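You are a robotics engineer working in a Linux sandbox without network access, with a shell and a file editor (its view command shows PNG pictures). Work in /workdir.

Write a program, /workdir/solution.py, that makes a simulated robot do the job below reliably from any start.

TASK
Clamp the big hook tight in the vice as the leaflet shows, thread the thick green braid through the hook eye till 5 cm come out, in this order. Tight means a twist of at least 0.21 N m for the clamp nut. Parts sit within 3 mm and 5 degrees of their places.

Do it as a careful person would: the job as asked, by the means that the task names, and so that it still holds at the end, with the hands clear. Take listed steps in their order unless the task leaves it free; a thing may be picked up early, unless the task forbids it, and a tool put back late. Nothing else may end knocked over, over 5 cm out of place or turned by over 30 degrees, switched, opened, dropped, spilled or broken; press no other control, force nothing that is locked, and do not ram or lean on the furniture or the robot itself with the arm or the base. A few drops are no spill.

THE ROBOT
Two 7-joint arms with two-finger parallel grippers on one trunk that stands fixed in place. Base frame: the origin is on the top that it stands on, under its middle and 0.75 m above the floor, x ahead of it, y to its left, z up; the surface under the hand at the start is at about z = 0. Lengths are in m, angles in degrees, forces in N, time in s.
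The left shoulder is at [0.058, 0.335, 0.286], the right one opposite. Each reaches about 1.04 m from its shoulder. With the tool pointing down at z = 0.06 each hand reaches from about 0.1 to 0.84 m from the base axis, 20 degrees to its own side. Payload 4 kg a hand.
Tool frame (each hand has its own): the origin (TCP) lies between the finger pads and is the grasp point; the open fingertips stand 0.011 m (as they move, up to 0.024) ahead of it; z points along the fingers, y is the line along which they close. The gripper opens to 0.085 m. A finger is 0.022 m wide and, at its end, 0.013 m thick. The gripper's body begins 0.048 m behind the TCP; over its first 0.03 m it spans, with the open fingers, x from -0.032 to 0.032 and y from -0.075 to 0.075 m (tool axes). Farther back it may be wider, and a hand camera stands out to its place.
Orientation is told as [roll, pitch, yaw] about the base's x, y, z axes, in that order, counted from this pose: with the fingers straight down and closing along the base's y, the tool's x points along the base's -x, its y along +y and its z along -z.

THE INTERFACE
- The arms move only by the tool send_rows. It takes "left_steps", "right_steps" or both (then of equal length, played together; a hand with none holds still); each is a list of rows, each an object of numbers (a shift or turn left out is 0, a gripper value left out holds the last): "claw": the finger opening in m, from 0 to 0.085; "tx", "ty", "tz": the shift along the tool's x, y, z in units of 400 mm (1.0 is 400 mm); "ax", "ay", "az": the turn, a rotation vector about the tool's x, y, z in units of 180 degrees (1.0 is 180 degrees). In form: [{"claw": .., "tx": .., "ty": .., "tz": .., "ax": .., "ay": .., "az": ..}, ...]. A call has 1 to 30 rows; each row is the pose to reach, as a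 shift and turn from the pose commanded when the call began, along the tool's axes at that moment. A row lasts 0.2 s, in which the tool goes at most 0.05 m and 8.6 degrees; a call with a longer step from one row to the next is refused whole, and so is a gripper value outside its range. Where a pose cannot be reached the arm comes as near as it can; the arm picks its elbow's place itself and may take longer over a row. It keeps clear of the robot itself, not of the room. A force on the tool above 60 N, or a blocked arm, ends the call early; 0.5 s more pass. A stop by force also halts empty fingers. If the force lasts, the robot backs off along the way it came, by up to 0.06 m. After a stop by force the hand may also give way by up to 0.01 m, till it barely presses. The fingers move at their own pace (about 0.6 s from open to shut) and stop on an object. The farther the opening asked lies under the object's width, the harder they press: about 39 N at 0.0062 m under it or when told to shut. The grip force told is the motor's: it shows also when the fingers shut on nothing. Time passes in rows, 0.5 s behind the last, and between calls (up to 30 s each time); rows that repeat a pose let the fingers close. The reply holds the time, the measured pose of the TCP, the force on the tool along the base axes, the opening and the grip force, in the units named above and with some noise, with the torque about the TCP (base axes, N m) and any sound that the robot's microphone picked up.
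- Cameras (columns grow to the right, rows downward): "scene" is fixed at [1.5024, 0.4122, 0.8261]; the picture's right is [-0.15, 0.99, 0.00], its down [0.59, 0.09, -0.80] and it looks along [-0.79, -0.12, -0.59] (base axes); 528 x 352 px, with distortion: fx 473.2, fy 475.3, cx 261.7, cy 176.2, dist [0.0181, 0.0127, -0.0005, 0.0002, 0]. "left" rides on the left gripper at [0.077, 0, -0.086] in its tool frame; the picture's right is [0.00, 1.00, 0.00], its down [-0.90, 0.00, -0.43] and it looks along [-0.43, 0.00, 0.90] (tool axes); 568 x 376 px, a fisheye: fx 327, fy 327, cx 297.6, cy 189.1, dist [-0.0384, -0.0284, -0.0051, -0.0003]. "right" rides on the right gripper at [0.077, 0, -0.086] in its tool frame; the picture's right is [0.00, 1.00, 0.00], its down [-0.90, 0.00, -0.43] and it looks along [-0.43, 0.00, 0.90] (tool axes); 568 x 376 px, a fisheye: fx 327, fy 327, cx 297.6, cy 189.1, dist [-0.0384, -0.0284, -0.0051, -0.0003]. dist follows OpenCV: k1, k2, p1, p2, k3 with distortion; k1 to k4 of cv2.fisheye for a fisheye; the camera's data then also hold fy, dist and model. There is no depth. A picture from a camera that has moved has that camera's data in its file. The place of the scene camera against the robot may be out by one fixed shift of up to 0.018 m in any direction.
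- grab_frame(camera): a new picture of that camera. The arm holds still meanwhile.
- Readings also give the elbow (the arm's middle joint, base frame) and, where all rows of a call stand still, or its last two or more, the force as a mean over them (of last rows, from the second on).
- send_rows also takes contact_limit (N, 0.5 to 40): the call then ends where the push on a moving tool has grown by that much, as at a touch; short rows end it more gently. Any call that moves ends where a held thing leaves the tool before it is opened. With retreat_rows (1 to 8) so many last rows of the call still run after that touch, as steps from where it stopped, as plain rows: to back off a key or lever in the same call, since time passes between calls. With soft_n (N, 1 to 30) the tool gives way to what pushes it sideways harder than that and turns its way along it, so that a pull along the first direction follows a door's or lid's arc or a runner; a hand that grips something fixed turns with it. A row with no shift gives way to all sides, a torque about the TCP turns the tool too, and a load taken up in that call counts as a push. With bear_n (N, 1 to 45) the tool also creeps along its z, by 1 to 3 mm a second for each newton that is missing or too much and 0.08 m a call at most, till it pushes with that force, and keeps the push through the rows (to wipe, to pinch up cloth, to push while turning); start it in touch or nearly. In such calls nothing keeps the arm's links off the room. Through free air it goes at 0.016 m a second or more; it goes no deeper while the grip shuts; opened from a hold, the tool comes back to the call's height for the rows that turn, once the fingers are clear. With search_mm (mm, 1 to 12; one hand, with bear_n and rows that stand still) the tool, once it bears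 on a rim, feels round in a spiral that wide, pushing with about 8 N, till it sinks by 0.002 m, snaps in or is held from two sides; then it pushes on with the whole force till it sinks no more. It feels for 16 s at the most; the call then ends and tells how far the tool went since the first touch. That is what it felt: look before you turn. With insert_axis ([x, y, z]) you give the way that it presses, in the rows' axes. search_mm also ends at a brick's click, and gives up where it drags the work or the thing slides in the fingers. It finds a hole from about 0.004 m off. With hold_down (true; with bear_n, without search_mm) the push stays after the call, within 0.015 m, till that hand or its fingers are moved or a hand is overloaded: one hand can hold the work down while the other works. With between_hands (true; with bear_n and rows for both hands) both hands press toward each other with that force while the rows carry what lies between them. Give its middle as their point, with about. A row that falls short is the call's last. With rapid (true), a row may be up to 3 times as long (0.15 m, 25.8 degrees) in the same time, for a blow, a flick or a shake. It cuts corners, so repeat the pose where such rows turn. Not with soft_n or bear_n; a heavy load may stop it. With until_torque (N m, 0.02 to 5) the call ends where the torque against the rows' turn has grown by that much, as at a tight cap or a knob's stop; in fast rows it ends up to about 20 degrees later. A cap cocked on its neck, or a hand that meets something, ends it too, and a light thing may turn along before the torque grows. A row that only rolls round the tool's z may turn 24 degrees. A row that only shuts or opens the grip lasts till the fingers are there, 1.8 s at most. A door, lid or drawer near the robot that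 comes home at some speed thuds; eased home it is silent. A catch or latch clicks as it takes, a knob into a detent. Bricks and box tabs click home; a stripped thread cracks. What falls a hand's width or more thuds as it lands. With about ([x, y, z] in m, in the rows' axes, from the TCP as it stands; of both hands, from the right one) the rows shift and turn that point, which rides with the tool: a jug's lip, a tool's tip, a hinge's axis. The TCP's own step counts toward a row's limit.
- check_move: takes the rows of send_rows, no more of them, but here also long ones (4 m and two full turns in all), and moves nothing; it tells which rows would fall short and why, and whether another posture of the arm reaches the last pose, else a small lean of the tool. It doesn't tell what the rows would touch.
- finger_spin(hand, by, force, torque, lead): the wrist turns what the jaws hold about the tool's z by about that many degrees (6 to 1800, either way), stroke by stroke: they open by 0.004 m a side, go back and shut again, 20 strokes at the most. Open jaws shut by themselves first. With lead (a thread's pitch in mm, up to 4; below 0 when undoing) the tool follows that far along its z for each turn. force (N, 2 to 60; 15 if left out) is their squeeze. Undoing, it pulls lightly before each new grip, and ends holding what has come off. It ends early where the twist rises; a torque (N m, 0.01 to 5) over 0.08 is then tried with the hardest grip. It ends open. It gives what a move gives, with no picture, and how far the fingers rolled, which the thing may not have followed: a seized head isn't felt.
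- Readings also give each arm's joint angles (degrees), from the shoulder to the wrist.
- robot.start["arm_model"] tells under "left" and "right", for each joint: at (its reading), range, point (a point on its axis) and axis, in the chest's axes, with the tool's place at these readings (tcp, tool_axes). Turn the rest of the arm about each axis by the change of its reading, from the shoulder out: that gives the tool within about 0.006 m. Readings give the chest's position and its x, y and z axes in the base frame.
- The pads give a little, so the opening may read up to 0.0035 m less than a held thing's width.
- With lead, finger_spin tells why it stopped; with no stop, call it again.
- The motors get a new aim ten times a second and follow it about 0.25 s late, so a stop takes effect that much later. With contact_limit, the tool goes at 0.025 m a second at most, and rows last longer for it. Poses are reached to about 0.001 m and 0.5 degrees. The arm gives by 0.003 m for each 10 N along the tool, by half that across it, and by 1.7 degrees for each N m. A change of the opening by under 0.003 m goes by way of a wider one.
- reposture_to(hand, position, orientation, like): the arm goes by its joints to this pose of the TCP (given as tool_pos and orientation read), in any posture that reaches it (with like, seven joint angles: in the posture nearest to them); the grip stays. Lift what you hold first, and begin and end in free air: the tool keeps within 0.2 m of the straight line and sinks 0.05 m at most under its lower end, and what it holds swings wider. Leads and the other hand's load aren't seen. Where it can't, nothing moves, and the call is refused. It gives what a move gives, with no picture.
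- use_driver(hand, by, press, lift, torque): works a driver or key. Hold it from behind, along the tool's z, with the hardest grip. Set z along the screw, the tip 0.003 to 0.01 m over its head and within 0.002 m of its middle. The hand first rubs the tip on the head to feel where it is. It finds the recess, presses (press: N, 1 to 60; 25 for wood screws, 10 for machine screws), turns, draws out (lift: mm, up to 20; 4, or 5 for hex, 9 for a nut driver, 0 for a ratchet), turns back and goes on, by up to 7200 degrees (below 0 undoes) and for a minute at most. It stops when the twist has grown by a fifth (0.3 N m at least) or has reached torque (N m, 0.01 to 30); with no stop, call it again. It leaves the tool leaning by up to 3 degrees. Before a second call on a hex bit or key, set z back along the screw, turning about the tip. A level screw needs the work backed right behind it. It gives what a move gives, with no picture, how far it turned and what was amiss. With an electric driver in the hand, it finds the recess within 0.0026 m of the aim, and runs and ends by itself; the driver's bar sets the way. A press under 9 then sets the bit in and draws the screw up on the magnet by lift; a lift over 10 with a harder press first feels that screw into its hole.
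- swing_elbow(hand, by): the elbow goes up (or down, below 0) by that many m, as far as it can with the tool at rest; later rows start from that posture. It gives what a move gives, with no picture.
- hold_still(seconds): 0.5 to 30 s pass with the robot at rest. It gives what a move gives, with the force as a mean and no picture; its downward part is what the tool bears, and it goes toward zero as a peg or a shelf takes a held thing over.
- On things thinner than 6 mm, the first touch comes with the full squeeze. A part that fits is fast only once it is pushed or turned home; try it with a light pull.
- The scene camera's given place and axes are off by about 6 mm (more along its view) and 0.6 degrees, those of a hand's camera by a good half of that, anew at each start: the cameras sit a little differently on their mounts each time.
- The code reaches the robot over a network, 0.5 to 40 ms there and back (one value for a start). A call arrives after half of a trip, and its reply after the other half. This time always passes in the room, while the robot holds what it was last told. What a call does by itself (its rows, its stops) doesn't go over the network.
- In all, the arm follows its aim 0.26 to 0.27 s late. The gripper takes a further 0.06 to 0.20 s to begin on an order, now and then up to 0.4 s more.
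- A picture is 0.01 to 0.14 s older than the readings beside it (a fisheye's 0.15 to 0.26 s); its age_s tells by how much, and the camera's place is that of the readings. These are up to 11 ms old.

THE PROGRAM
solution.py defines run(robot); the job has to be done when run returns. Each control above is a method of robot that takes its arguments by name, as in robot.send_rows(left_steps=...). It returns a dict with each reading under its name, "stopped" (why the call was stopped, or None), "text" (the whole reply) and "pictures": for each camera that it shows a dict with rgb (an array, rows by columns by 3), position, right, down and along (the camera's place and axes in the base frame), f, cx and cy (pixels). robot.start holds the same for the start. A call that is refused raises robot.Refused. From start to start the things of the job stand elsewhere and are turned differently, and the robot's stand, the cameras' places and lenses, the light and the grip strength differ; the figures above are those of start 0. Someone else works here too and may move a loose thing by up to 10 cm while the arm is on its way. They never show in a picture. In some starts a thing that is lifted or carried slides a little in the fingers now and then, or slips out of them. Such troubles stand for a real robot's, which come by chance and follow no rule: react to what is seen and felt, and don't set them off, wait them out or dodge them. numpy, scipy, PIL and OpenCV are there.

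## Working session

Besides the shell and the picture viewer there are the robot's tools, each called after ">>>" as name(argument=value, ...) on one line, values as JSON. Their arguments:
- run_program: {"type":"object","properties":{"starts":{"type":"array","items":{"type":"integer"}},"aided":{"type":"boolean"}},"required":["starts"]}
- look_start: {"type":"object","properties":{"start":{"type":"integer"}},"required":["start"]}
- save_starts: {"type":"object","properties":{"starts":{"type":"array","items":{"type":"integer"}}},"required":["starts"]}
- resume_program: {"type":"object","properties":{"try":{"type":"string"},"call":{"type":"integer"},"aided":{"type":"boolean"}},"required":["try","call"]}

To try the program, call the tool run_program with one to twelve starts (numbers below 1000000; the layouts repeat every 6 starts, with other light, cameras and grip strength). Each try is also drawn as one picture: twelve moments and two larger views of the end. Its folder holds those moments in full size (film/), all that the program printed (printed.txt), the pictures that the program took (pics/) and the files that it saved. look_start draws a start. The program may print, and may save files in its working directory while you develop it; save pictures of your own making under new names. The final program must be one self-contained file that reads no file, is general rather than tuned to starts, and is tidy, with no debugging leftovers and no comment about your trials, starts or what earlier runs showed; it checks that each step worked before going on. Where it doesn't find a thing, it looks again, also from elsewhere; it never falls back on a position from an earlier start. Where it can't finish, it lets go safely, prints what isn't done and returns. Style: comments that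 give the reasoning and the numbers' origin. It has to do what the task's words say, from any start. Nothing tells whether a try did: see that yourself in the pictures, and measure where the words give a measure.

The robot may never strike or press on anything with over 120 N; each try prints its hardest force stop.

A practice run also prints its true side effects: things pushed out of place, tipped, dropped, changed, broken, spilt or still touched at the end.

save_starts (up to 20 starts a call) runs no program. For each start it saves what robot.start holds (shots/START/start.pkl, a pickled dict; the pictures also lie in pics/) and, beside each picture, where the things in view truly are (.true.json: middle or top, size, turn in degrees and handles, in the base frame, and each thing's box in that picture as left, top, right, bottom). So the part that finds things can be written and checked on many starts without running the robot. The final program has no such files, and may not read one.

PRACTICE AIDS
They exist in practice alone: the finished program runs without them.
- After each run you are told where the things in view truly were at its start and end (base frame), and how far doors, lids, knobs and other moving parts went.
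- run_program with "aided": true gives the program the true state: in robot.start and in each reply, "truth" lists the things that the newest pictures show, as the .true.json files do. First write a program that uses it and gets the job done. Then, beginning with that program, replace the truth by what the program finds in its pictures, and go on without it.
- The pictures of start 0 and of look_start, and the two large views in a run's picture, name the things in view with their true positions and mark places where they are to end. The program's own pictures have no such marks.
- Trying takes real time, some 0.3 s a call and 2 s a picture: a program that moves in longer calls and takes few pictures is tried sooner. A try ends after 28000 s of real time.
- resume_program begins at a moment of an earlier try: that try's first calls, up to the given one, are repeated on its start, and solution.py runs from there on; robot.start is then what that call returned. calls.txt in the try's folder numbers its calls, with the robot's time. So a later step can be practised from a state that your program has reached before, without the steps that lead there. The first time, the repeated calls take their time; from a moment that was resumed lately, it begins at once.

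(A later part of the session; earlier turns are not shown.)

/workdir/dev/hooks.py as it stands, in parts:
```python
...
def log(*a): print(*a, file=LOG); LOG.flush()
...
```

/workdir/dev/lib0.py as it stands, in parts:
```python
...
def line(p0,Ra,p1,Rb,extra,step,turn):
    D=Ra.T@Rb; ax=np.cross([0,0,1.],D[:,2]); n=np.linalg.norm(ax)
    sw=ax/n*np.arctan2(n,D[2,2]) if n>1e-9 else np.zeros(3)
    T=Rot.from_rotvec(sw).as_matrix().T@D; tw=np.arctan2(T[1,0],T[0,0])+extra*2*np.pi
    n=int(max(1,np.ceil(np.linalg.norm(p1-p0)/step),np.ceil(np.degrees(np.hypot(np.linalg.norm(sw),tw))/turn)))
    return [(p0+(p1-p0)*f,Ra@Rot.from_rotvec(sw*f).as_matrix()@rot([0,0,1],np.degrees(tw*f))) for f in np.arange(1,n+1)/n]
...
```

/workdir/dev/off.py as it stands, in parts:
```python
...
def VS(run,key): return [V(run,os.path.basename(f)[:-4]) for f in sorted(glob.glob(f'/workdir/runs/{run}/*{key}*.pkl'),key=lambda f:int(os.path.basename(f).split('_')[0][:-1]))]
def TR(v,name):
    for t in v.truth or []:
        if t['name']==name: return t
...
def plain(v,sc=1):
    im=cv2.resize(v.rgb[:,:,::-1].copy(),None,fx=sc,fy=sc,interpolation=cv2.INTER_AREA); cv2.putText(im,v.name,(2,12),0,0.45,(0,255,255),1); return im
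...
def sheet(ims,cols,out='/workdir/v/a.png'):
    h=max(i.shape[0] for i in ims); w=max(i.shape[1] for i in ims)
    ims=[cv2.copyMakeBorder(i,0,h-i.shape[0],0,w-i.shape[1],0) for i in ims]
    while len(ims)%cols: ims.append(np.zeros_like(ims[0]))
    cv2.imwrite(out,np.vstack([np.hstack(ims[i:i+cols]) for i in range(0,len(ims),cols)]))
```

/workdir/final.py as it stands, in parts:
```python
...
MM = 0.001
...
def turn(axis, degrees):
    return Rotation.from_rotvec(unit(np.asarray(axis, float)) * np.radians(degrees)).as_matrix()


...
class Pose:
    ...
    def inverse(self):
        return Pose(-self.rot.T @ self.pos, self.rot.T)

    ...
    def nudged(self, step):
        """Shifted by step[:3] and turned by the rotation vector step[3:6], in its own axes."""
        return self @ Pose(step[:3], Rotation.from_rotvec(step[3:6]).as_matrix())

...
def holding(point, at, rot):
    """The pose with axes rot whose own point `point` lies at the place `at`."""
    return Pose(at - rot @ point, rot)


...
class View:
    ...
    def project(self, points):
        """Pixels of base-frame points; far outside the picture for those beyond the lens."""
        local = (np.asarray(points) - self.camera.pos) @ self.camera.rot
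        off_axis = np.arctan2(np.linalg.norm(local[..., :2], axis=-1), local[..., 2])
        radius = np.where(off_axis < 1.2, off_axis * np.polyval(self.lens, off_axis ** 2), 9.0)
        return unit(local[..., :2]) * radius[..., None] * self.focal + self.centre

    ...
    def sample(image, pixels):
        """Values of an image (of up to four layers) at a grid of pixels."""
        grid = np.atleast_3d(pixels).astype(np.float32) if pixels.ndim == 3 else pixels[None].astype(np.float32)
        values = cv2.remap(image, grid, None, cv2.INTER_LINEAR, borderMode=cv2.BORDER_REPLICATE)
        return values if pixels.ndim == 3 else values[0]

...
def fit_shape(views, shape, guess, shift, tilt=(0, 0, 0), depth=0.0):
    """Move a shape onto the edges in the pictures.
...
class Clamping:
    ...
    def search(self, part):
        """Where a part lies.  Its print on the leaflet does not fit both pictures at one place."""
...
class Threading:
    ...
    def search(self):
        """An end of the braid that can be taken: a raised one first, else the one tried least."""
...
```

>>> run_program(starts=[25,26,29,30,33,34], aided=true)

```text
start 25: the program ran to its end; ended at 835 s after 588 calls; force stops 0; side effects: none; picture: runs/028_start25/film.png
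truly, at the start (base frame, m): big hook middle [0.67, 0.288, 0.023], turned 44.0 degrees; clamp disc middle [0.752, 0.368, 0.015], turned 44.0 degrees; clamp nut middle [0.803, 0.417, 0.019], turned 44.0 degrees; thick green braid middle [0.637, 0.397, 0.012]; hook eye top [0.715, 0.305, 0.023], turned 44.0 degrees; kitchen scale tare button middle [0.517, 0.423, 0.019], slid to -0.0 (shut 0.0, open 0.002); kitchen scale middle [0.417, 0.445, 0.009], turned 45.0 degrees; vice leaflet middle [0.227, 0.182, 0.133], turned 38.0 degrees; rubber stamp middle [0.431, 0.629, 0.039], turned 135.0 degrees; tying vice middle [0.495, 0.177, 0.053], turned 45.0 degrees; lid middle [0.279, 0.633, 0.059], turned 45.0 degrees; batch card middle [0.601, 0.566, 0.0], turned 49.0 degrees; batch card middle [0.527, 0.647, 0.0], turned 45.0 degrees; rig tub middle [0.279, 0.633, 0.03], turned 45.0 degrees; vice parts board middle [0.685, 0.38, 0.011], turned 44.0 degrees; ink pad middle [0.453, 0.742, 0.008], turned 45.0 degrees
truly, at the end (base frame, m): big hook middle [0.491, 0.177, 0.078], turned 49.0 degrees; clamp disc middle [0.643, 0.334, 0.021], turned -56.0 degrees; clamp nut middle [0.47, 0.153, 0.089], turned 115.0 degrees; thick green braid middle [0.637, 0.397, 0.012]; hook eye top [0.535, 0.198, 0.078], turned 49.0 degrees; kitchen scale tare button middle [0.517, 0.423, 0.019], slid to -0.0 (shut 0.0, open 0.002); vice parts board middle [0.685, 0.38, 0.011], turned 44.0 degrees; batch card middle [0.601, 0.566, 0.0], turned 49.0 degrees; kitchen scale middle [0.417, 0.445, 0.009], turned 45.0 degrees; tying vice middle [0.494, 0.179, 0.053], turned 47.0 degrees; rubber stamp middle [0.431, 0.629, 0.039], turned 135.0 degrees; batch card middle [0.527, 0.647, 0.0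], turned 45.0 degrees
truly, parts that move: kitchen scale tare button slides from 0 (shut) to 2 (open) mm: -0 at the start, -0 to -0 on the way, -0 at the end
big hook | ([238, -45, 23], 0) drop [222.  -9.  64.] The big hook slipped out of the fingers.
| ([188, 10, 13], 5)| ([188, 10, 13], 5)| ([188, 10, 13], 5)| ([279, 6, 16], 16)| ([281, 9, 14], 4) MOUNTED
clamp disc | ([352, -46, 15], 0) drop [130.   0. 142.] The clamp disc slipped out of the fingers.
| ([131, 0, 13], 19)| ([251, 4, 21], 17)| ([251, 7, 21], 16)| ([251, 5, 21], 17)| ([251, 5, 21], 17)| ([250, 6, 21], 17)| ([250, 6, 21], 16)| ([250, 6, 21], 16)| ([250, 8, 21], 16) FAILED the clamp disc is not in its place
clamp nut | ([423, -47, 19], 0) drop [142.   8. 105.] The clamp nut slipped out of the fingers.
| ([131, -15, 10], 180)| ([131, -15, 10], 180)| ([131, -15, 10], 180)| ([1, 1, 89], 180) FAILED the hand cannot get at the clamp nut

start 26: the program ran to its end; ended at 395 s after 274 calls; force stops 0; side effects: none; picture: runs/028_start26/film.png
truly, at the start (base frame, m): big hook middle [0.674, 0.281, 0.023], turned 45.0 degrees; clamp disc middle [0.755, 0.362, 0.015], turned 45.0 degrees; clamp nut middle [0.805, 0.412, 0.019], turned 45.0 degrees; thick green braid middle [0.64, 0.39, 0.012]; hook eye top [0.719, 0.299, 0.023], turned 45.0 degrees; vice leaflet middle [0.241, 0.162, 0.133], turned 46.0 degrees; kitchen scale middle [0.417, 0.445, 0.009], turned 45.0 degrees; kitchen scale tare button middle [0.517, 0.423, 0.019], slid to -0.0 (shut 0.0, open 0.002); tying vice middle [0.495, 0.177, 0.053], turned 45.0 degrees; rubber stamp middle [0.431, 0.629, 0.039], turned 135.0 degrees; lid middle [0.279, 0.633, 0.059], turned 45.0 degrees; batch card middle [0.601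, 0.566, 0.0], turned 49.0 degrees; batch card middle [0.527, 0.647, 0.0], turned 45.0 degrees; rig tub middle [0.279, 0.633, 0.03], turned 45.0 degrees; ink pad middle [0.453, 0.742, 0.008], turned 45.0 degrees; vice parts board middle [0.688, 0.373, 0.011], turned 45.0 degrees
truly, at the end (base frame, m): big hook middle [0.493, 0.175, 0.078], turned 45.0 degrees; clamp disc middle [0.471, 0.152, 0.086], turned 85.0 degrees; clamp nut middle [0.47, 0.152, 0.109], turned 88.0 degrees; thick green braid middle [0.639, 0.39, 0.012]; hook eye top [0.538, 0.193, 0.078], turned 45.0 degrees; kitchen scale tare button middle [0.517, 0.423, 0.019], slid to -0.0 (shut 0.0, open 0.002); vice parts board middle [0.688, 0.373, 0.011], turned 45.0 degrees; batch card middle [0.601, 0.566, 0.0], turned 49.0 degrees; kitchen scale middle [0.417, 0.445, 0.009], turned 45.0 degrees; tying vice middle [0.495, 0.177, 0.053], turned 45.0 degrees; rubber stamp middle [0.431, 0.629, 0.039], turned 135.0 degrees; batch card middle [0.527, 0.647, 0.0], turned 45.0 degrees
truly, parts that move: kitchen scale tare button slides from 0 (shut) to 2 (open) mm: -0 at the start, -0 to -0 on the way, -0 at the end
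big hook | ([236, -52, 23], 0) drop [200. -17. 119.] The big hook slipped out of the fingers.
| ([161, 16, 9], 10)| ([281, 6, 15], 5) MOUNTED
clamp disc | ([350, -52, 15], 0) drop [301.   9.  67.] The clamp disc slipped out of the fingers.
| ([301, 7, 15], 0) MOUNTED
clamp nut | ([421, -52, 19], 0) drop [345.  12.  63.] The clamp nut slipped out of the fingers.
| ([347, 10, 19], 0) MOUNTED

start 29: the program ran to its end; ended at 709 s after 454 calls; force stops 0; side effects: none; picture: runs/028_start29/film.png
truly, at the start (base frame, m): big hook middle [0.677, 0.264, 0.023], turned 43.0 degrees; clamp disc middle [0.761, 0.344, 0.015], turned 43.0 degrees; clamp nut middle [0.812, 0.392, 0.019], turned 43.0 degrees; thick green braid middle [0.646, 0.374, 0.012]; hook eye top [0.723, 0.281, 0.023], turned 43.0 degrees; vice leaflet middle [0.23, 0.176, 0.133], turned 48.0 degrees; tying vice middle [0.495, 0.177, 0.053], turned 45.0 degrees; lid middle [0.279, 0.633, 0.059], turned 45.0 degrees; rubber stamp middle [0.431, 0.629, 0.039], turned 135.0 degrees; kitchen scale middle [0.417, 0.445, 0.009], turned 45.0 degrees; rig tub middle [0.279, 0.633, 0.03], turned 45.0 degrees; kitchen scale tare button middle [0.517, 0.423, 0.019], slid to -0.0 (shut 0.0, open 0.002); batch card middle [0.527, 0.647, 0.0], turned 45.0 degrees; ink pad middle [0.453, 0.742, 0.008], turned 45.0 degrees; batch card middle [0.601, 0.566, 0.0], turned 49.0 degrees; ink pad lid middle [0.401, 0.794, 0.016], turned to 180.0 degrees (shut 0.0, open 180.0)
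truly, at the end (base frame, m): big hook middle [0.573, 0.279, 0.012], turned 54.0 degrees; clamp disc middle [0.472, 0.151, 0.086], turned 85.0 degrees; clamp nut middle [0.471, 0.151, 0.101], turned -46.0 degrees; thick green braid middle [0.646, 0.374, 0.012]; hook eye top [0.615, 0.304, 0.017], turned 54.0 degrees; kitchen scale tare button middle [0.517, 0.423, 0.019], slid to -0.0 (shut 0.0, open 0.002); vice parts board middle [0.694, 0.356, 0.011], turned 43.0 degrees; batch card middle [0.601, 0.566, 0.0], turned 49.0 degrees; kitchen scale middle [0.417, 0.445, 0.009], turned 45.0 degrees; tying vice middle [0.497, 0.175, 0.053], turned 43.0 degrees; rubber stamp middle [0.431, 0.629, 0.039], turned 135.0 degrees; batch card middle [0.527, 0.647, 0.0], turned 45.0 degrees
truly, parts that move: kitchen scale tare button slides from 0 (shut) to 2 (open) mm: -0 at the start, -0 to -0 on the way, -0 at the end; ink pad lid turns from 0 (shut) to 180 (open) degrees: 180 at the start, 180 to 180 on the way, 180 at the end; hook box lid turns from 0 (shut) to 160 (open) degrees: -0 at the start, -0 to -0 on the way, -0 at the end
big hook | ([225, -67, 23], 0) drop [205. -16. 100.] The big hook slipped out of the fingers.
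| ([162, 13, 12], 9)| ([162, 13, 12], 9)| ([162, 13, 12], 9)| ([162, 13, 12], 8)| ([162, 13, 12], 8)| ([162, 13, 12], 8)| ([162, 13, 12], 8)| ([162, 13, 12], 8)| ([162, 13, 12], 8) FAILED the big hook is not in its place
clamp disc | ([341, -70, 15], 0) drop [248.  11.  65.] The clamp disc slipped out of the fingers.
| ([247, 14, 16], 3) MOUNTED
clamp nut | ([411, -73, 19], 0) drop [141.   8. 106.] The clamp nut slipped out of the fingers.
| ([126, 34, 15], 155)| ([126, 34, 15], 155) FAILED the hand cannot get at the clamp nut

start 30: the program ran to its end; ended at 967 s after 635 calls; force stops 0; side effects: none; picture: runs/028_start30/film.png
truly, at the start (base frame, m): big hook middle [0.658, 0.279, 0.023], turned 40.0 degrees; clamp disc middle [0.746, 0.354, 0.015], turned 40.0 degrees; clamp nut middle [0.8, 0.399, 0.019], turned 40.0 degrees; thick green braid middle [0.634, 0.391, 0.012]; hook eye top [0.705, 0.294, 0.023], turned 40.0 degrees; vice leaflet middle [0.24, 0.184, 0.133], turned 45.0 degrees; tying vice middle [0.495, 0.177, 0.053], turned 45.0 degrees; lid middle [0.279, 0.633, 0.059], turned 45.0 degrees; kitchen scale middle [0.417, 0.445, 0.009], turned 45.0 degrees; rubber stamp middle [0.431, 0.629, 0.039], turned 135.0 degrees; kitchen scale tare button middle [0.517, 0.423, 0.019], slid to -0.0 (shut 0.0, open 0.002); rig tub middle [0.279, 0.633, 0.03], turned 45.0 degrees; batch card middle [0.527, 0.647, 0.0], turned 45.0 degrees; batch card middle [0.601, 0.566, 0.0], turned 49.0 degrees; hook box lid middle [0.124, 0.51, 0.029], turned to -0.0 degrees (shut 0.0, open 160.0); ink pad middle [0.453, 0.742, 0.008], turned 45.0 degrees
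truly, at the end (base frame, m): big hook middle [0.621, 0.403, 0.014], turned -34.0 degrees; clamp disc middle [0.644, 0.333, 0.021], turned -14.0 degrees; clamp nut middle [0.47, 0.152, 0.109], turned 83.0 degrees; thick green braid middle [0.633, 0.391, 0.012]; hook eye top [0.647, 0.362, 0.017], turned -34.0 degrees; kitchen scale tare button middle [0.517, 0.423, 0.019], slid to -0.0 (shut 0.0, open 0.002); vice parts board middle [0.68, 0.369, 0.011], turned 40.0 degrees; batch card middle [0.601, 0.566, 0.0], turned 49.0 degrees; kitchen scale middle [0.417, 0.445, 0.009], turned 45.0 degrees; tying vice middle [0.495, 0.177, 0.053], turned 45.0 degrees; rubber stamp middle [0.431, 0.629, 0.039], turned 135.0 degrees; batch card middle [0.527, 0.647, 0.0], turned 45.0 degrees
truly, parts that move: kitchen scale tare button slides from 0 (shut) to 2 (open) mm: -0 at the start, -0 to -0 on the way, -0 at the end; hook box lid turns from 0 (shut) to 160 (open) degrees: -0 at the start, -0 to -0 on the way, -0 at the end
big hook | ([223, -43, 23], 0) drop [207. -15. 101.] The big hook slipped out of the fingers.
| ([161, 13, 12], 7)| ([161, 13, 12], 7)| ([161, 13, 12], 7)| ([161, 13, 12], 7)| ([161, 13, 12], 7)| ([161, 13, 12], 7)| ([161, 13, 12], 7)| ([161, 13, 12], 7)| ([161, 13, 12], 7) FAILED the big hook is not in its place
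clamp disc | ([338, -52, 15], 0) drop [268.  11.  64.] The clamp disc slipped out of the fingers.
| ([267, 9, 16], 2)The clamp disc slipped out of the fingers.
| ([134, -3, 14], 19)The clamp disc slipped out of the fingers.
| ([135, -2, 14], 19)The clamp disc slipped out of the fingers.
| ([216, -9, 21], 17)| ([250, 5, 21], 16)| ([249, 5, 21], 16)| ([251, 5, 21], 16)| ([251, 5, 21], 16)| ([249, 5, 21], 16) FAILED the clamp disc is not in its place
clamp nut | ([407, -58, 19], 0) drop [378. -23.  64.] The clamp nut slipped out of the fingers.
| ([380, -25, 19], 0) MOUNTED

start 33: the program ran to its end; ended at 735 s after 441 calls; force stops 0; side effects: none; picture: runs/028_start33/film.png
truly, at the start (base frame, m): big hook middle [0.659, 0.254, 0.023], turned 44.0 degrees; clamp disc middle [0.742, 0.334, 0.015], turned 44.0 degrees; clamp nut middle [0.792, 0.383, 0.019], turned 44.0 degrees; thick green braid middle [0.627, 0.364, 0.012]; hook eye top [0.704, 0.272, 0.023], turned 44.0 degrees; rubber stamp middle [0.431, 0.629, 0.039], turned 135.0 degrees; batch card middle [0.527, 0.647, 0.0], turned 45.0 degrees; lid middle [0.279, 0.633, 0.059], turned 45.0 degrees; batch card middle [0.601, 0.566, 0.0], turned 49.0 degrees; vice leaflet middle [0.222, 0.18, 0.133], turned 40.0 degrees; ink pad middle [0.453, 0.742, 0.008], turned 45.0 degrees; kitchen scale tare button middle [0.517, 0.424, 0.019], slid to -0.0 (shut 0.0, open 0.002); kitchen scale middle [0.417, 0.445, 0.009], turned 45.0 degrees; tying vice middle [0.495, 0.177, 0.053], turned 45.0 degrees; ink pad lid middle [0.4, 0.795, 0.016], turned to 180.0 degrees (shut 0.0, open 180.0); vice parts board middle [0.675, 0.346, 0.011], turned 44.0 degrees
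truly, at the end (base frame, m): big hook middle [0.608, 0.239, 0.013], turned 18.0 degrees; clamp disc middle [0.47, 0.152, 0.086], turned 96.0 degrees; clamp nut middle [0.47, 0.152, 0.109], turned 108.0 degrees; thick green braid middle [0.626, 0.364, 0.012]; hook eye top [0.645, 0.271, 0.017], turned 18.0 degrees; kitchen scale tare button middle [0.517, 0.424, 0.019], slid to -0.0 (shut 0.0, open 0.002); vice parts board middle [0.674, 0.346, 0.011], turned 44.0 degrees; batch card middle [0.601, 0.566, 0.0], turned 49.0 degrees; kitchen scale middle [0.417, 0.445, 0.009], turned 45.0 degrees; tying vice middle [0.495, 0.177, 0.053], turned 45.0 degrees; rubber stamp middle [0.431, 0.629, 0.039], turned 135.0 degrees; batch card middle [0.527, 0.647, 0.0], turned 45.0 degrees
truly, parts that move: kitchen scale tare button slides from 0 (shut) to 2 (open) mm: -0 at the start, -0 to -0 on the way, -0 at the end; ink pad lid turns from 0 (shut) to 180 (open) degrees: 180 at the start, 180 to 180 on the way, 180 at the end
big hook | ([206, -62, 23], 0) drop [207. -15. 100.] The big hook slipped out of the fingers.
| ([159, -36, 13], 176)| ([159, -36, 13], 176)| ([159, -36, 13], 176)| ([159, -36, 13], 176)| ([159, -36, 13], 176)| ([159, -36, 13], 176)| ([159, -36, 13], 176)| ([159, -36, 13], 176)| ([159, -36, 13], 176) FAILED the big hook is not in its place
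clamp disc | ([321, -64, 15], 0) drop [159.   9.  65.] The clamp disc slipped out of the fingers.
| ([158, 10, 19], 7) MOUNTED
clamp nut | ([391, -64, 19], 0) drop [142.   7. 107.] The clamp nut slipped out of the fingers.
| ([144, 4, 21], 20)| ([250, 6, 19], 0) MOUNTED

start 34: the program ran to its end; ended at 600 s after 428 calls; force stops 0; side effects: none; picture: runs/028_start34/film.png
truly, at the start (base frame, m): big hook middle [0.657, 0.269, 0.023], turned 41.0 degrees; clamp disc middle [0.745, 0.344, 0.015], turned 41.0 degrees; clamp nut middle [0.798, 0.39, 0.019], turned 41.0 degrees; thick green braid middle [0.632, 0.38, 0.012]; hook eye top [0.704, 0.284, 0.023], turned 41.0 degrees; kitchen scale tare button middle [0.517, 0.423, 0.019], slid to -0.0 (shut 0.0, open 0.002); kitchen scale middle [0.417, 0.445, 0.009], turned 45.0 degrees; rubber stamp middle [0.431, 0.629, 0.039], turned 135.0 degrees; vice leaflet middle [0.246, 0.169, 0.133], turned 48.0 degrees; lid middle [0.279, 0.633, 0.059], turned 45.0 degrees; batch card middle [0.601, 0.566, 0.0], turned 49.0 degrees; batch card middle [0.527, 0.647, 0.0], turned 45.0 degrees; rig tub middle [0.279, 0.633, 0.03], turned 45.0 degrees; tying vice middle [0.495, 0.177, 0.053], turned 45.0 degrees; ink pad middle [0.453, 0.742, 0.008], turned 45.0 degrees; vice parts board middle [0.678, 0.36, 0.011], turned 41.0 degrees
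truly, at the end (base frame, m): big hook middle [0.596, 0.291, 0.014], turned 48.0 degrees; clamp disc middle [0.47, 0.152, 0.086], turned 89.0 degrees; clamp nut middle [0.478, 0.153, 0.109], turned -104.0 degrees; thick green braid middle [0.634, 0.384, 0.012]; hook eye top [0.64, 0.312, 0.017], turned 48.0 degrees; kitchen scale tare button middle [0.517, 0.423, 0.019], slid to -0.0 (shut 0.0, open 0.002); vice parts board middle [0.681, 0.362, 0.011], turned 41.0 degrees; batch card middle [0.601, 0.566, 0.0], turned 49.0 degrees; kitchen scale middle [0.417, 0.445, 0.009], turned 45.0 degrees; tying vice middle [0.495, 0.177, 0.053], turned 45.0 degrees; rubber stamp middle [0.431, 0.629, 0.039], turned 135.0 degrees; batch card middle [0.527, 0.647, 0.0], turned 45.0 degrees
truly, parts that move: kitchen scale tare button slides from 0 (shut) to 2 (open) mm: -0 at the start, -0 to -0 on the way, -0 at the end; ink pad lid turns from 0 (shut) to 180 (open) degrees: 180 at the start, 180 to 180 on the way, 180 at the end
big hook | ([215, -49, 23], 0) drop [215. -11.  84.] The big hook slipped out of the fingers.
| ([183, 13, 14], 4)| ([183, 13, 14], 4)| ([183, 13, 14], 4)| ([183, 13, 14], 4)| ([183, 13, 14], 4)| ([183, 13, 14], 4)| ([183, 13, 14], 4)| ([183, 13, 14], 4)| ([183, 13, 14], 4) FAILED the big hook is not in its place
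clamp disc | ([330, -58, 15], 0) drop [160.  12.  66.] The clamp disc slipped out of the fingers.
| ([157, 12, 20], 4) MOUNTED
clamp nut | ([400, -62, 19], 0) drop [143.   8. 107.] The clamp nut slipped out of the fingers.
| ([124, -60, 14], 162)| ([254, 11, 20], 176)| ([6, -5, 109], 133) FAILED the hand cannot get at the clamp nut
```

```bash
cd /workdir; for s in 29 30 34 33; do echo == $s; grep -v 'look_twice\|survey\|^ pic' runs/028_start$s/log.txt | awk '/INJECT/{n++} n==1' | grep 'fit_lying\|lower_onto\|changed by\|STEP pick' | cut -c1-150 | head -8; done; cat > dev/t32.py <<'E'
exec(open('/workdir/dev/off.py').read())
ims=[]
for run in ('028_start29','028_start30','028_start34'):
    vs=VS(run,'pick'); ims+= [plain(vs[2],0.8),plain(vs[3],0.8)]
sheet(ims[0::2]+ims[1::2],3)
E
python dev/t32.py
```

```text
== 29
 FIT fit_lying big hook share 0.65 at [134.91  10.42   9.32] moved [ -8.52   1.59 -13.68] tilt 0.8 yaw 53.1 err [ 3.86  3.92 -2.68] true tilt 9
 FIT fit_lying big hook share 0.63 at [134.01  10.33   8.64] moved [-1.4   0.67 -3.36] tilt 0.6 yaw 53.1 err [ 3.29  3.22 -3.36] true tilt 9
 FIT fit_lying big hook share 0.62 at [133.27  10.24   7.84] moved [ 4.15 -0.79  4.84] tilt 1.6 yaw 53.4 err [ 2.84  2.63 -4.16] true tilt 9
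 FIT fit_lying big hook share 0.47 at [131.64  10.49   6.83] moved [-3.19  0.52 -2.53] tilt 2.8 yaw 51.5 err [ 1.51  1.66 -5.17] true tilt 9
  #72 pick l send_r 118.4 [195.36  -2.08  34.2 ] [ 0.1 -0.2 51.7] F [0.1 0.5 1.6] T [0.06 0.06 0.  ] w 0.0252 0.7 q7 104.6 row 5 (left hand): the forc
STEP lower_onto  -> False #72
STEP pick big hook -> None #73
 FIT fit_lying big hook share 0.63 at [134.07  10.32   9.28] moved [ -8.32   1.18 -13.72] tilt 0.7 yaw 53.1 err [ 3.35  3.26 -2.72] true tilt 9
== 30
 FIT fit_lying big hook share 0.81 at [132.87   5.37  10.98] moved [ -9.05   3.52 -12.02] tilt 6.1 yaw 60.8 err [ 2.01  2.37 -1.02] true tilt 7
 FIT fit_lying big hook share 0.81 at [132.61   5.44  10.7 ] moved [-1.26 -0.04 -1.3 ] tilt 6.3 yaw 60.8 err [ 1.78  2.24 -1.3 ] true tilt 7
 FIT fit_lying big hook share 0.81 at [131.42   5.22   9.61] moved [ 3.05 -1.49  6.61] tilt 8.0 yaw 60.6 err [ 1.09  1.24 -2.39] true tilt 7
 FIT fit_lying big hook share 0.47 at [131.45   6.22   5.43] moved [-0.28  0.95 -4.18] tilt 3.9 yaw 60.3 err [ 0.41  1.97 -6.57] true tilt 7
  #73 pick l send_r 119.2 [195.89   3.89  44.7 ] [-0.4 -0.1 60. ] F [ 0.5 -0.4  0.6] T [0.02 0.05 0.03] w 0.0253 0.3 q7 102.6 row 4 (left hand): the f
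STEP lower_onto  -> False #73
STEP pick big hook -> None #74
 FIT fit_lying big hook share 0.77 at [133.79   5.46  11.37] moved [ -8.89   3.54 -11.63] tilt 5.0 yaw 60.9 err [ 2.6   3.08 -0.63] true tilt 7
== 34
 FIT fit_lying big hook share 0.65 at [150.95   9.49  10.28] moved [ -3.37  -0.16 -12.72] tilt 4.6 yaw 51.9 err [-0.19  0.45 -3.72] true tilt 4
 FIT fit_lying big hook share 0.66 at [149.83   9.46   9.16] moved [-1.78  0.32 -2.84] tilt 5.2 yaw 51.7 err [-0.96 -0.36 -4.84] true tilt 4
 FIT fit_lying big hook share 0.65 at [149.65   9.46   8.84] moved [-1.15  0.94  5.84] tilt 5.7 yaw 51.7 err [-1.09 -0.49 -5.16] true tilt 4
 FIT fit_lying big hook share 0.58 at [150.39   8.53  10.16] moved [ 0.53 -0.99  0.96] tilt 4.6 yaw 52.4 err [ 0.09 -0.63 -3.84] true tilt 4
  #65 pick l send_r 102.7 [214.03  -2.04  45.1 ] [ 0.3 -0.2 52.7] F [ 1.  -0.3  1.5] T [-0.04  0.    0.04] w 0.0242 0.0 q7 114.7 row 5 (left hand): th
STEP lower_onto  -> False #65
STEP pick big hook -> None #66
 FIT fit_lying big hook share 0.67 at [150.46   9.49  11.68] moved [ -3.62   0.11 -11.32] tilt 4.6 yaw 52.0 err [-0.54  0.1  -2.32] true tilt 4
== 33
 FIT fit_lying big hook share 0.48 at [132.88 -21.19  12.39] moved [ -7.36  -3.84 -10.61] tilt 2.9 yaw 15.6 err [ 1.88  1.71 -0.61] true tilt 176
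 FIT fit_lying big hook share 0.49 at [132.53 -21.25  12.04] moved [-0.65 -0.06  0.04] tilt 3.4 yaw 16.5 err [ 1.68  1.43 -0.96] true tilt 176
 FIT fit_lying big hook share 0.49 at [132.32 -21.27  11.73] moved [5.34 3.33 8.73] tilt 3.4 yaw 16.3 err [ 1.54  1.26 -1.27] true tilt 176
 FIT fit_lying big hook share 0.52 at [132.53 -22.01  13.1 ] moved [-3.54  1.63 -9.9 ] tilt 3.7 yaw 18.3 err [2.21 0.89 0.1 ] true tilt 176
 FIT fit_lying big hook share 0.52 at [132.42 -21.93  12.84] moved [0.31 0.34 0.84] tilt 4.0 yaw 18.3 err [ 2.08  0.86 -0.16] true tilt 176
 FIT fit_lying big hook share 0.52 at [132.38 -21.89  12.55] moved [ 2.78 -1.43  9.55] tilt 3.8 yaw 18.0 err [ 2.03  0.86 -0.45] true tilt 176
 FIT fit_lying big hook share 0.29 at [131.63 -21.91   9.59] moved [-1.07 -0.32 -3.44] tilt 3.3 yaw 15.8 err [ 1.51  0.32 -3.41] true tilt 176
STEP pick big hook -> None #74
```

View /workdir/v/a.png

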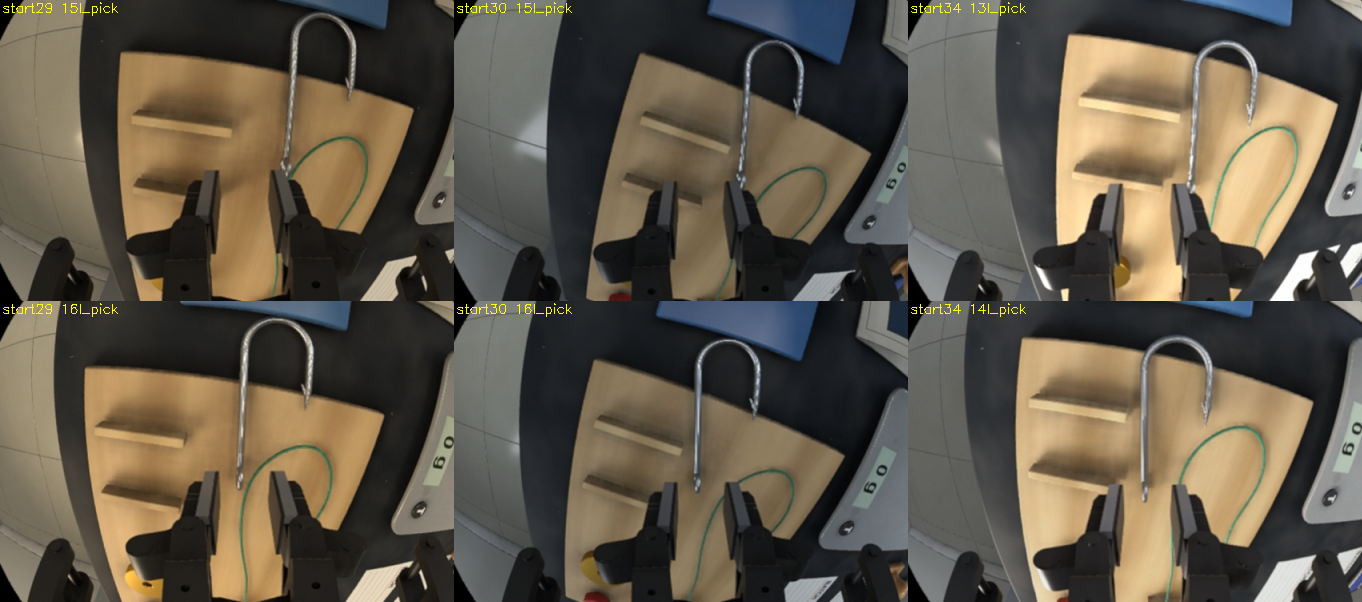

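```bash
cd /workdir; grep -v 'look_twice\|survey\|^ pic\|inspect' runs/028_start30/log.txt | awk '/INJECT/{n++} n==2' | grep 'fit_held\|left the\|STEP pick\|STEP set_down\|STEP put\|w 0.04' | sed 's/send_r//; s/T \[[^]]*\]//' | cut -c1-170 | head -24; cat > dev/t33.py <<'E'
exec(open('/workdir/dev/off.py').read())
for run in ('028_start25','028_start29','028_start34'):
    last=None
    for v in VS(run,'l_'):
        for n in ('tying vice','vice parts board'):
            t=TR(v,n)
            if t:
                k=(tuple(t['centre']),t['yaw']); last=last or {}
                if last.get(n)!=k: print(v.name,n,k, [(p,(v.vice.inverse()(TR(v,p)['centre'])*1e3).round().tolist()) for p in ('clamp nut','clamp disc') if TR(v,p)])
                last[n]=k
E
python dev/t33.py
```

```text
STEP put RAISED Slipped('injected')
  #313 pick l  526.7 [266.38   7.73  35.1 ] [  0.1  -0.2 136. ] F [-0.5  0.6  0.1]  w 0.047 26.9 q7 35.1  
STEP pick clamp disc -> Pose[-0.12 -0.   23.37] yaw 0.0 #313
  #314 carry l  530.8 [107.86  -1.25 145.  ] [  0.3   0.  179.8] F [-1.2 -0.5  0.7]  w 0.0 22.3 q7 -13.9 row 18 (left hand): the held thing left the tool; the commanded p
STEP carry RAISED Slipped('stopped in row 18 (left hand): the held thing left the tool; the commanded pose is now the measured one')
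STEP put RAISED Slipped('stopped in row 18 (left hand): the held thing left the tool; the commanded pose is now the measured one')
  #359 pick l  588.9 [136.57  -1.07  35.4 ] [  -0.1   -0.1 -102.3] F [-0.3  0.4  4. ]  w 0.0474 26.8 q7 -78.8  
STEP pick clamp disc -> Pose[ 0.54 -0.   25.45] yaw 0.0 #359
  #360 set_down l  590.8 [135.16  -1.92 151.9 ] [   0.4    0.  -102.3] F [ 0.1 -0.5  1.3]  w 0.0 20.6 q7 -80.6 row 7 (left hand): the held thing left the tool; the comman
STEP set_down RAISED Slipped('stopped in row 7 (left hand): the held thing left the tool; the commanded pose is now the measured one')
  #405 pick l  648.0 [136.57  -1.21  35.  ] [   0.6   -0.3 -106.6] F [-1.5  0.5  3.2]  w 0.047 27.0 q7 -76.3  
STEP pick clamp disc -> Pose[ 0.45 -0.   24.99] yaw 0.0 #405
  #406 set_down l  652.9 [234.37  -3.56 168.8 ] [ -5.  -16.2 152.7] F [-0.8  0.6 -0.5]  w 0.0002 22.1 q7 15.9 row 20 (left hand): the held thing left the tool; the comman
STEP set_down RAISED Slipped('stopped in row 20 (left hand): the held thing left the tool; the commanded pose is now the measured one')
  #444 pick l  707.1 [215.85 -10.09  40.1 ] [  -0.1    0.  -149.9] F [-0.1 -0.9  0.3]  w 0.0489 26.8 q7 -34.4  
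STEP pick clamp disc -> Pose[ 0.92 -0.   23.41] yaw 0.0 #444
  #445 set_down l  711.7 [249.85  -0.78  82.7 ] [ -0.1 -16.6 134.9] F [-0.9 -0.4 -1.8]  w 0.0489 27.3 q7 30.8  
  #446 set_down l  712.4 [250.42  -0.64  61.7 ] [  0.  -16.6 134.9] F [-0.8  0.4 -0.8]  w 0.0489 26.7 q7 30.4  
  #447 set_down l  714.4 [249.57  -0.5   38.8 ] [  0.2 -16.9 134.9] F [-0.8  0.6 -0.7]  w 0.0471 26.8 q7 30.0 row 7 (left hand): the force on the tool changed by as much 
STEP set_down clamp disc -> None #449
  #466 pick l  737.3 [249.56   3.61  39.5 ] [  0.3  -0.1 112.2] F [0.2 0.4 0.4]  w 0.0471 26.2 q7 54.7  
STEP pick clamp disc -> Pose[ 1.07 -0.   23.54] yaw 0.0 #466
  #467 set_down l  741.0 [249.71  -0.92  61.3 ] [ -0.5 -16.9 135.1] F [-0.1  0.8 -0.9]  w 0.0471 26.8 q7 31.3  
  #468 set_down l  742.6 [249.43  -1.91  44.8 ] [ -0.3 -16.6 135. ] F [-0.1 -0.3 -1.6]  w 0.0471 26.9 q7 31.0 row 6 (left hand): the force on the tool changed by as much 
start25 01l_survey tying vice ((0.495, 0.177, 0.053), 45.0) [('clamp nut', [423.0, -47.0, 19.0]), ('clamp disc', [352.0, -46.0, 15.0])]
start25 01l_survey vice parts board ((0.685, 0.38, 0.011), 44.0) [('clamp nut', [423.0, -47.0, 19.0]), ('clamp disc', [352.0, -46.0, 15.0])]
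start25 99l_survey tying vice ((0.494, 0.179, 0.053), 47.0) [('clamp nut', [131.0, -15.0, 10.0]), ('clamp disc', [251.0, 7.0, 21.0])]
start29 01l_survey tying vice ((0.495, 0.177, 0.053), 45.0) [('clamp nut', [411.0, -73.0, 19.0]), ('clamp disc', [341.0, -70.0, 15.0])]
start29 01l_survey vice parts board ((0.694, 0.356, 0.011), 43.0) [('clamp nut', [411.0, -73.0, 19.0]), ('clamp disc', [341.0, -70.0, 15.0])]
start29 105l_put tying vice ((0.497, 0.175, 0.053), 43.0) [('clamp nut', [-3.0, 1.0, 136.0]), ('clamp disc', [0.0, -2.0, 86.0])]
start34 01l_survey tying vice ((0.495, 0.177, 0.053), 45.0) [('clamp nut', [400.0, -62.0, 19.0]), ('clamp disc', [330.0, -58.0, 15.0])]
start34 01l_survey vice parts board ((0.678, 0.36, 0.011), 41.0) [('clamp nut', [400.0, -62.0, 19.0]), ('clamp disc', [330.0, -58.0, 15.0])]
start34 69l_inspect vice parts board ((0.679, 0.36, 0.011), 41.0) [('clamp nut', [124.0, -60.0, 14.0]), ('clamp disc', [-0.0, 0.0, 86.0])]
start34 81l_survey vice parts board ((0.678, 0.36, 0.011), 41.0) [('clamp nut', [254.0, 11.0, 20.0]), ('clamp disc', [-0.0, 0.0, 86.0])]
start34 85l_put vice parts board ((0.681, 0.362, 0.011), 41.0) [('clamp nut', [1.0, 0.0, 134.0]), ('clamp disc', [-0.0, 0.0, 86.0])]
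```

```bash
cd /workdir; cat > dev/t34.py <<'E'
import glob,re
for f in sorted(glob.glob('/workdir/runs/0[12]*/log.txt')):
    L=open(f).read().split('\n'); out=[]
    for i,l in enumerate(L):
        m=re.match(r'STEP pick clamp disc -> Pose\[(.*?)\]',l)
        if m:
            g=re.search(r' (\d+\.\d) \[(.*?)\] \[(.*?)\] F \[(.*?)\].* w (\S+) (\S+)',L[i-1]); res='?'
            for k in L[i+1:i+12]:
                if 'INJECT' in k: res='inj'; break
                if 'left the tool' in k:
                    t=re.search(r' (\d+\.\d) \[',k); res='SLIP after %.1f'%(float(t.group(1))-float(g.group(1))) if t else 'SLIP'; break
                n=re.search(r'fit_held.*moved \[(.*?)\] tilt (\S+)',k)
                if n: res='slid z %s tilt %s'%(n.group(1).split()[2],n.group(2)); break
                if 'STEP set_down' in k: res='set'; break
            if res not in('inj',) and g: out.append('z %s lean %s w %s F %s %s'%(m.group(1).split()[2],g.group(3).split()[1],g.group(5),g.group(6),res))
    for o in out[:4]: print(f[14:25],o)
E
python dev/t34.py
```

```text
014_start20 z 23.68 lean 3.3 w 0.0479 F 33.9 slid z -1.35 tilt 0.3
014_start21 z 21.96 lean 0. w 0.0479 F 31.0 SLIP after 2.0
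014_start21 z 22.29 lean 0. w 0.0479 F 30.6 slid z -0.02 tilt 0.2
014_start22 z 23.25 lean -0.1 w 0.0475 F 30.3 slid z -0.06 tilt 0.1
014_start23 z 24.3 lean 2.7 w 0.0478 F 29.9 slid z -0.27 tilt 0.7
015_start24 z 22.53 lean -0.1 w 0.0477 F 42.7 slid z -0.23 tilt 0.4
015_start25 z 23.42 lean 0. w 0.0482 F 42.9 slid z -1.13 tilt 0.9
015_start26 z 23.74 lean 0. w 0.0479 F 40.4 slid z -0.41 tilt 0.3
015_start27 z 22.55 lean 0. w 0.048 F 27.8 slid z 0.22 tilt 0.4
015_start28 z 21.96 lean -0.3 w 0.0476 F 38.0 SLIP after 2.1
015_start28 z 22.69 lean 0. w 0.0472 F 37.7 slid z -0.87 tilt 0.3
015_start29 z 23.12 lean 2.9 w 0.0478 F 39.2 slid z -0.73 tilt 1.2
021_start25 z 23.71 lean 0.5 w 0.0478 F 42.8 slid z -0.86 tilt 0.3
021_start26 z 23.11 lean 0.1 w 0.048 F 40.4 slid z -0.31 tilt 0.5
021_start29 z 23.7 lean 3.1 w 0.0483 F 38.9 slid z -0.62 tilt 1.1
021_start30 z 22.44 lean 0.1 w 0.0473 F 27.0 slid z -0.34 tilt 0.3
021_start33 z 23.06 lean 0. w 0.0479 F 20.8 slid z -0.88 tilt 0.5
021_start34 z 23.05 lean -0.1 w 0.0477 F 44.0 slid z -1.11 tilt 0.6
027_start34 z 22.25 lean 0.3 w 0.0478 F 43.3 ?
028_start25 z 22.73 lean -0.2 w 0.0475 F 43.2 set
028_start25 z 22.45 lean 0.3 w 0.0474 F 42.3 set
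028_start25 z 23.29 lean 0.3 w 0.0469 F 42.4 set
028_start25 z 23.56 lean -0.6 w 0.0473 F 42.5 set
028_start26 z 22.47 lean -0.3 w 0.0478 F 40.3 slid z -0.26 tilt 0.4
028_start29 z 22.5 lean 0.2 w 0.0481 F 39.1 slid z -0.15 tilt 2.8
028_start30 z 23.37 lean -0.2 w 0.047 F 26.9 SLIP after 4.1
028_start30 z 25.45 lean -0.1 w 0.0474 F 26.8 SLIP after 1.9
028_start30 z 24.99 lean -0.3 w 0.047 F 27.0 SLIP after 4.9
028_start30 z 23.41 lean 0. w 0.0489 F 26.8 set
028_start33 z 23.15 lean 0.5 w 0.0481 F 20.7 slid z 1.72 tilt 6.9
028_start34 z 23.14 lean 0.1 w 0.0482 F 43.2 slid z -0.52 tilt 0.3
```

```bash
cd /workdir; cat > dev/t35.py <<'E'
exec(open('/workdir/dev/off.py').read())
ims=[]
for run in ('021_start25','021_start26','021_start33','021_start34','028_start29'):
    P=VS(run,'put'); I=VS(run,'inspect')
    def f(vs):
        g=vs[0].vice; p,s,_=fit_shape(vs,base_shape,g.nudged(np.array([0.003,-0.002,0,0,0,0.03])),(8,8,0),(0,0,5)); d=g.inverse()@p
        return '%.2f(%.1f %.1f %.1f)'%(s,d.pos[0]*1e3,d.pos[1]*1e3,d.yaw)
    print(run,'put',*[f([v]) for v in P[:4]],'| insp',*[f(I[i:i+3]) for i in list(range(0,len(I),3))[:3]+[len(I)-3]])
    if run=='021_start25': ims+=[plain(v,0.75) for v in P[:3]]
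    if run[:3]=='021':
        a=VS(run,'survey'); v=a[3]; h=VS(run,'pick')[1]; t=TR(h,'big hook'); H=holding(np.array([0.0323,-0.0005,0]),np.array(t['centre']),turn(Z,t['yaw']))
        xs,ys=np.meshgrid(np.arange(-30,145,1/2.4),np.arange(70,-45,-1/2.4))
        im=v.sample(v.rgb,v.project(H(np.dstack([xs,ys,0*xs-2])*MM)))[:,:,::-1].copy()
        for x in range(-20,140,20): cv2.line(im,(int((x+30)*2.4),0),(int((x+30)*2.4),300),(255,0,0) if x==0 else (90,90,90))
        for y in range(-40,70,20): cv2.line(im,(0,int((70-y)*2.4)),(500,int((70-y)*2.4)),(255,0,0) if y==0 else (90,90,90))
        if len(ims)<6: ims.append(im)
sheet(ims,3)
E
python dev/t35.py
```

```text
021_start25 put 0.77(0.0 -0.3 0.1) 0.73(-0.1 -0.5 0.2) 0.69(0.3 -0.7 0.1) | insp 0.70(-0.1 0.2 -0.1) 0.71(-0.1 0.1 -0.0) 0.69(-0.2 0.3 -0.1) 0.72(-0.4 0.4 0.0)
021_start26 put 0.76(0.1 -0.0 0.1) 0.74(-0.3 -0.2 0.1) 0.68(0.3 -0.2 0.1) | insp 0.68(-0.0 0.7 -0.1) 0.68(-0.1 0.7 -0.1) 0.68(-0.1 0.6 -0.1) 0.70(0.0 0.5 -0.1)
021_start33 put 0.76(-0.6 -0.7 0.2) 0.76(-0.0 -0.5 0.3) 0.69(0.1 -0.6 0.2) | insp 0.78(-0.1 0.4 -0.0) 0.78(-0.0 0.4 0.0) 0.74(-0.1 0.1 0.0) 0.78(0.1 0.3 0.1)
021_start34 put 0.77(-0.6 -0.6 0.1) 0.77(0.0 -0.4 0.1) 0.70(-0.2 -0.5 0.2) | insp 0.72(-0.2 0.2 -0.0) 0.74(-0.2 0.3 0.1) 0.79(-0.1 0.5 0.1) 0.73(-0.2 0.5 -0.0)
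028_start29 put 0.64(-0.2 -0.7 0.2) 0.64(-0.0 -1.5 -2.0) | insp 0.76(-0.1 0.4 -0.0) 0.74(-0.4 0.1 0.1) 0.72(-0.2 0.3 -0.1) 0.74(0.1 -1.0 -2.2)
```

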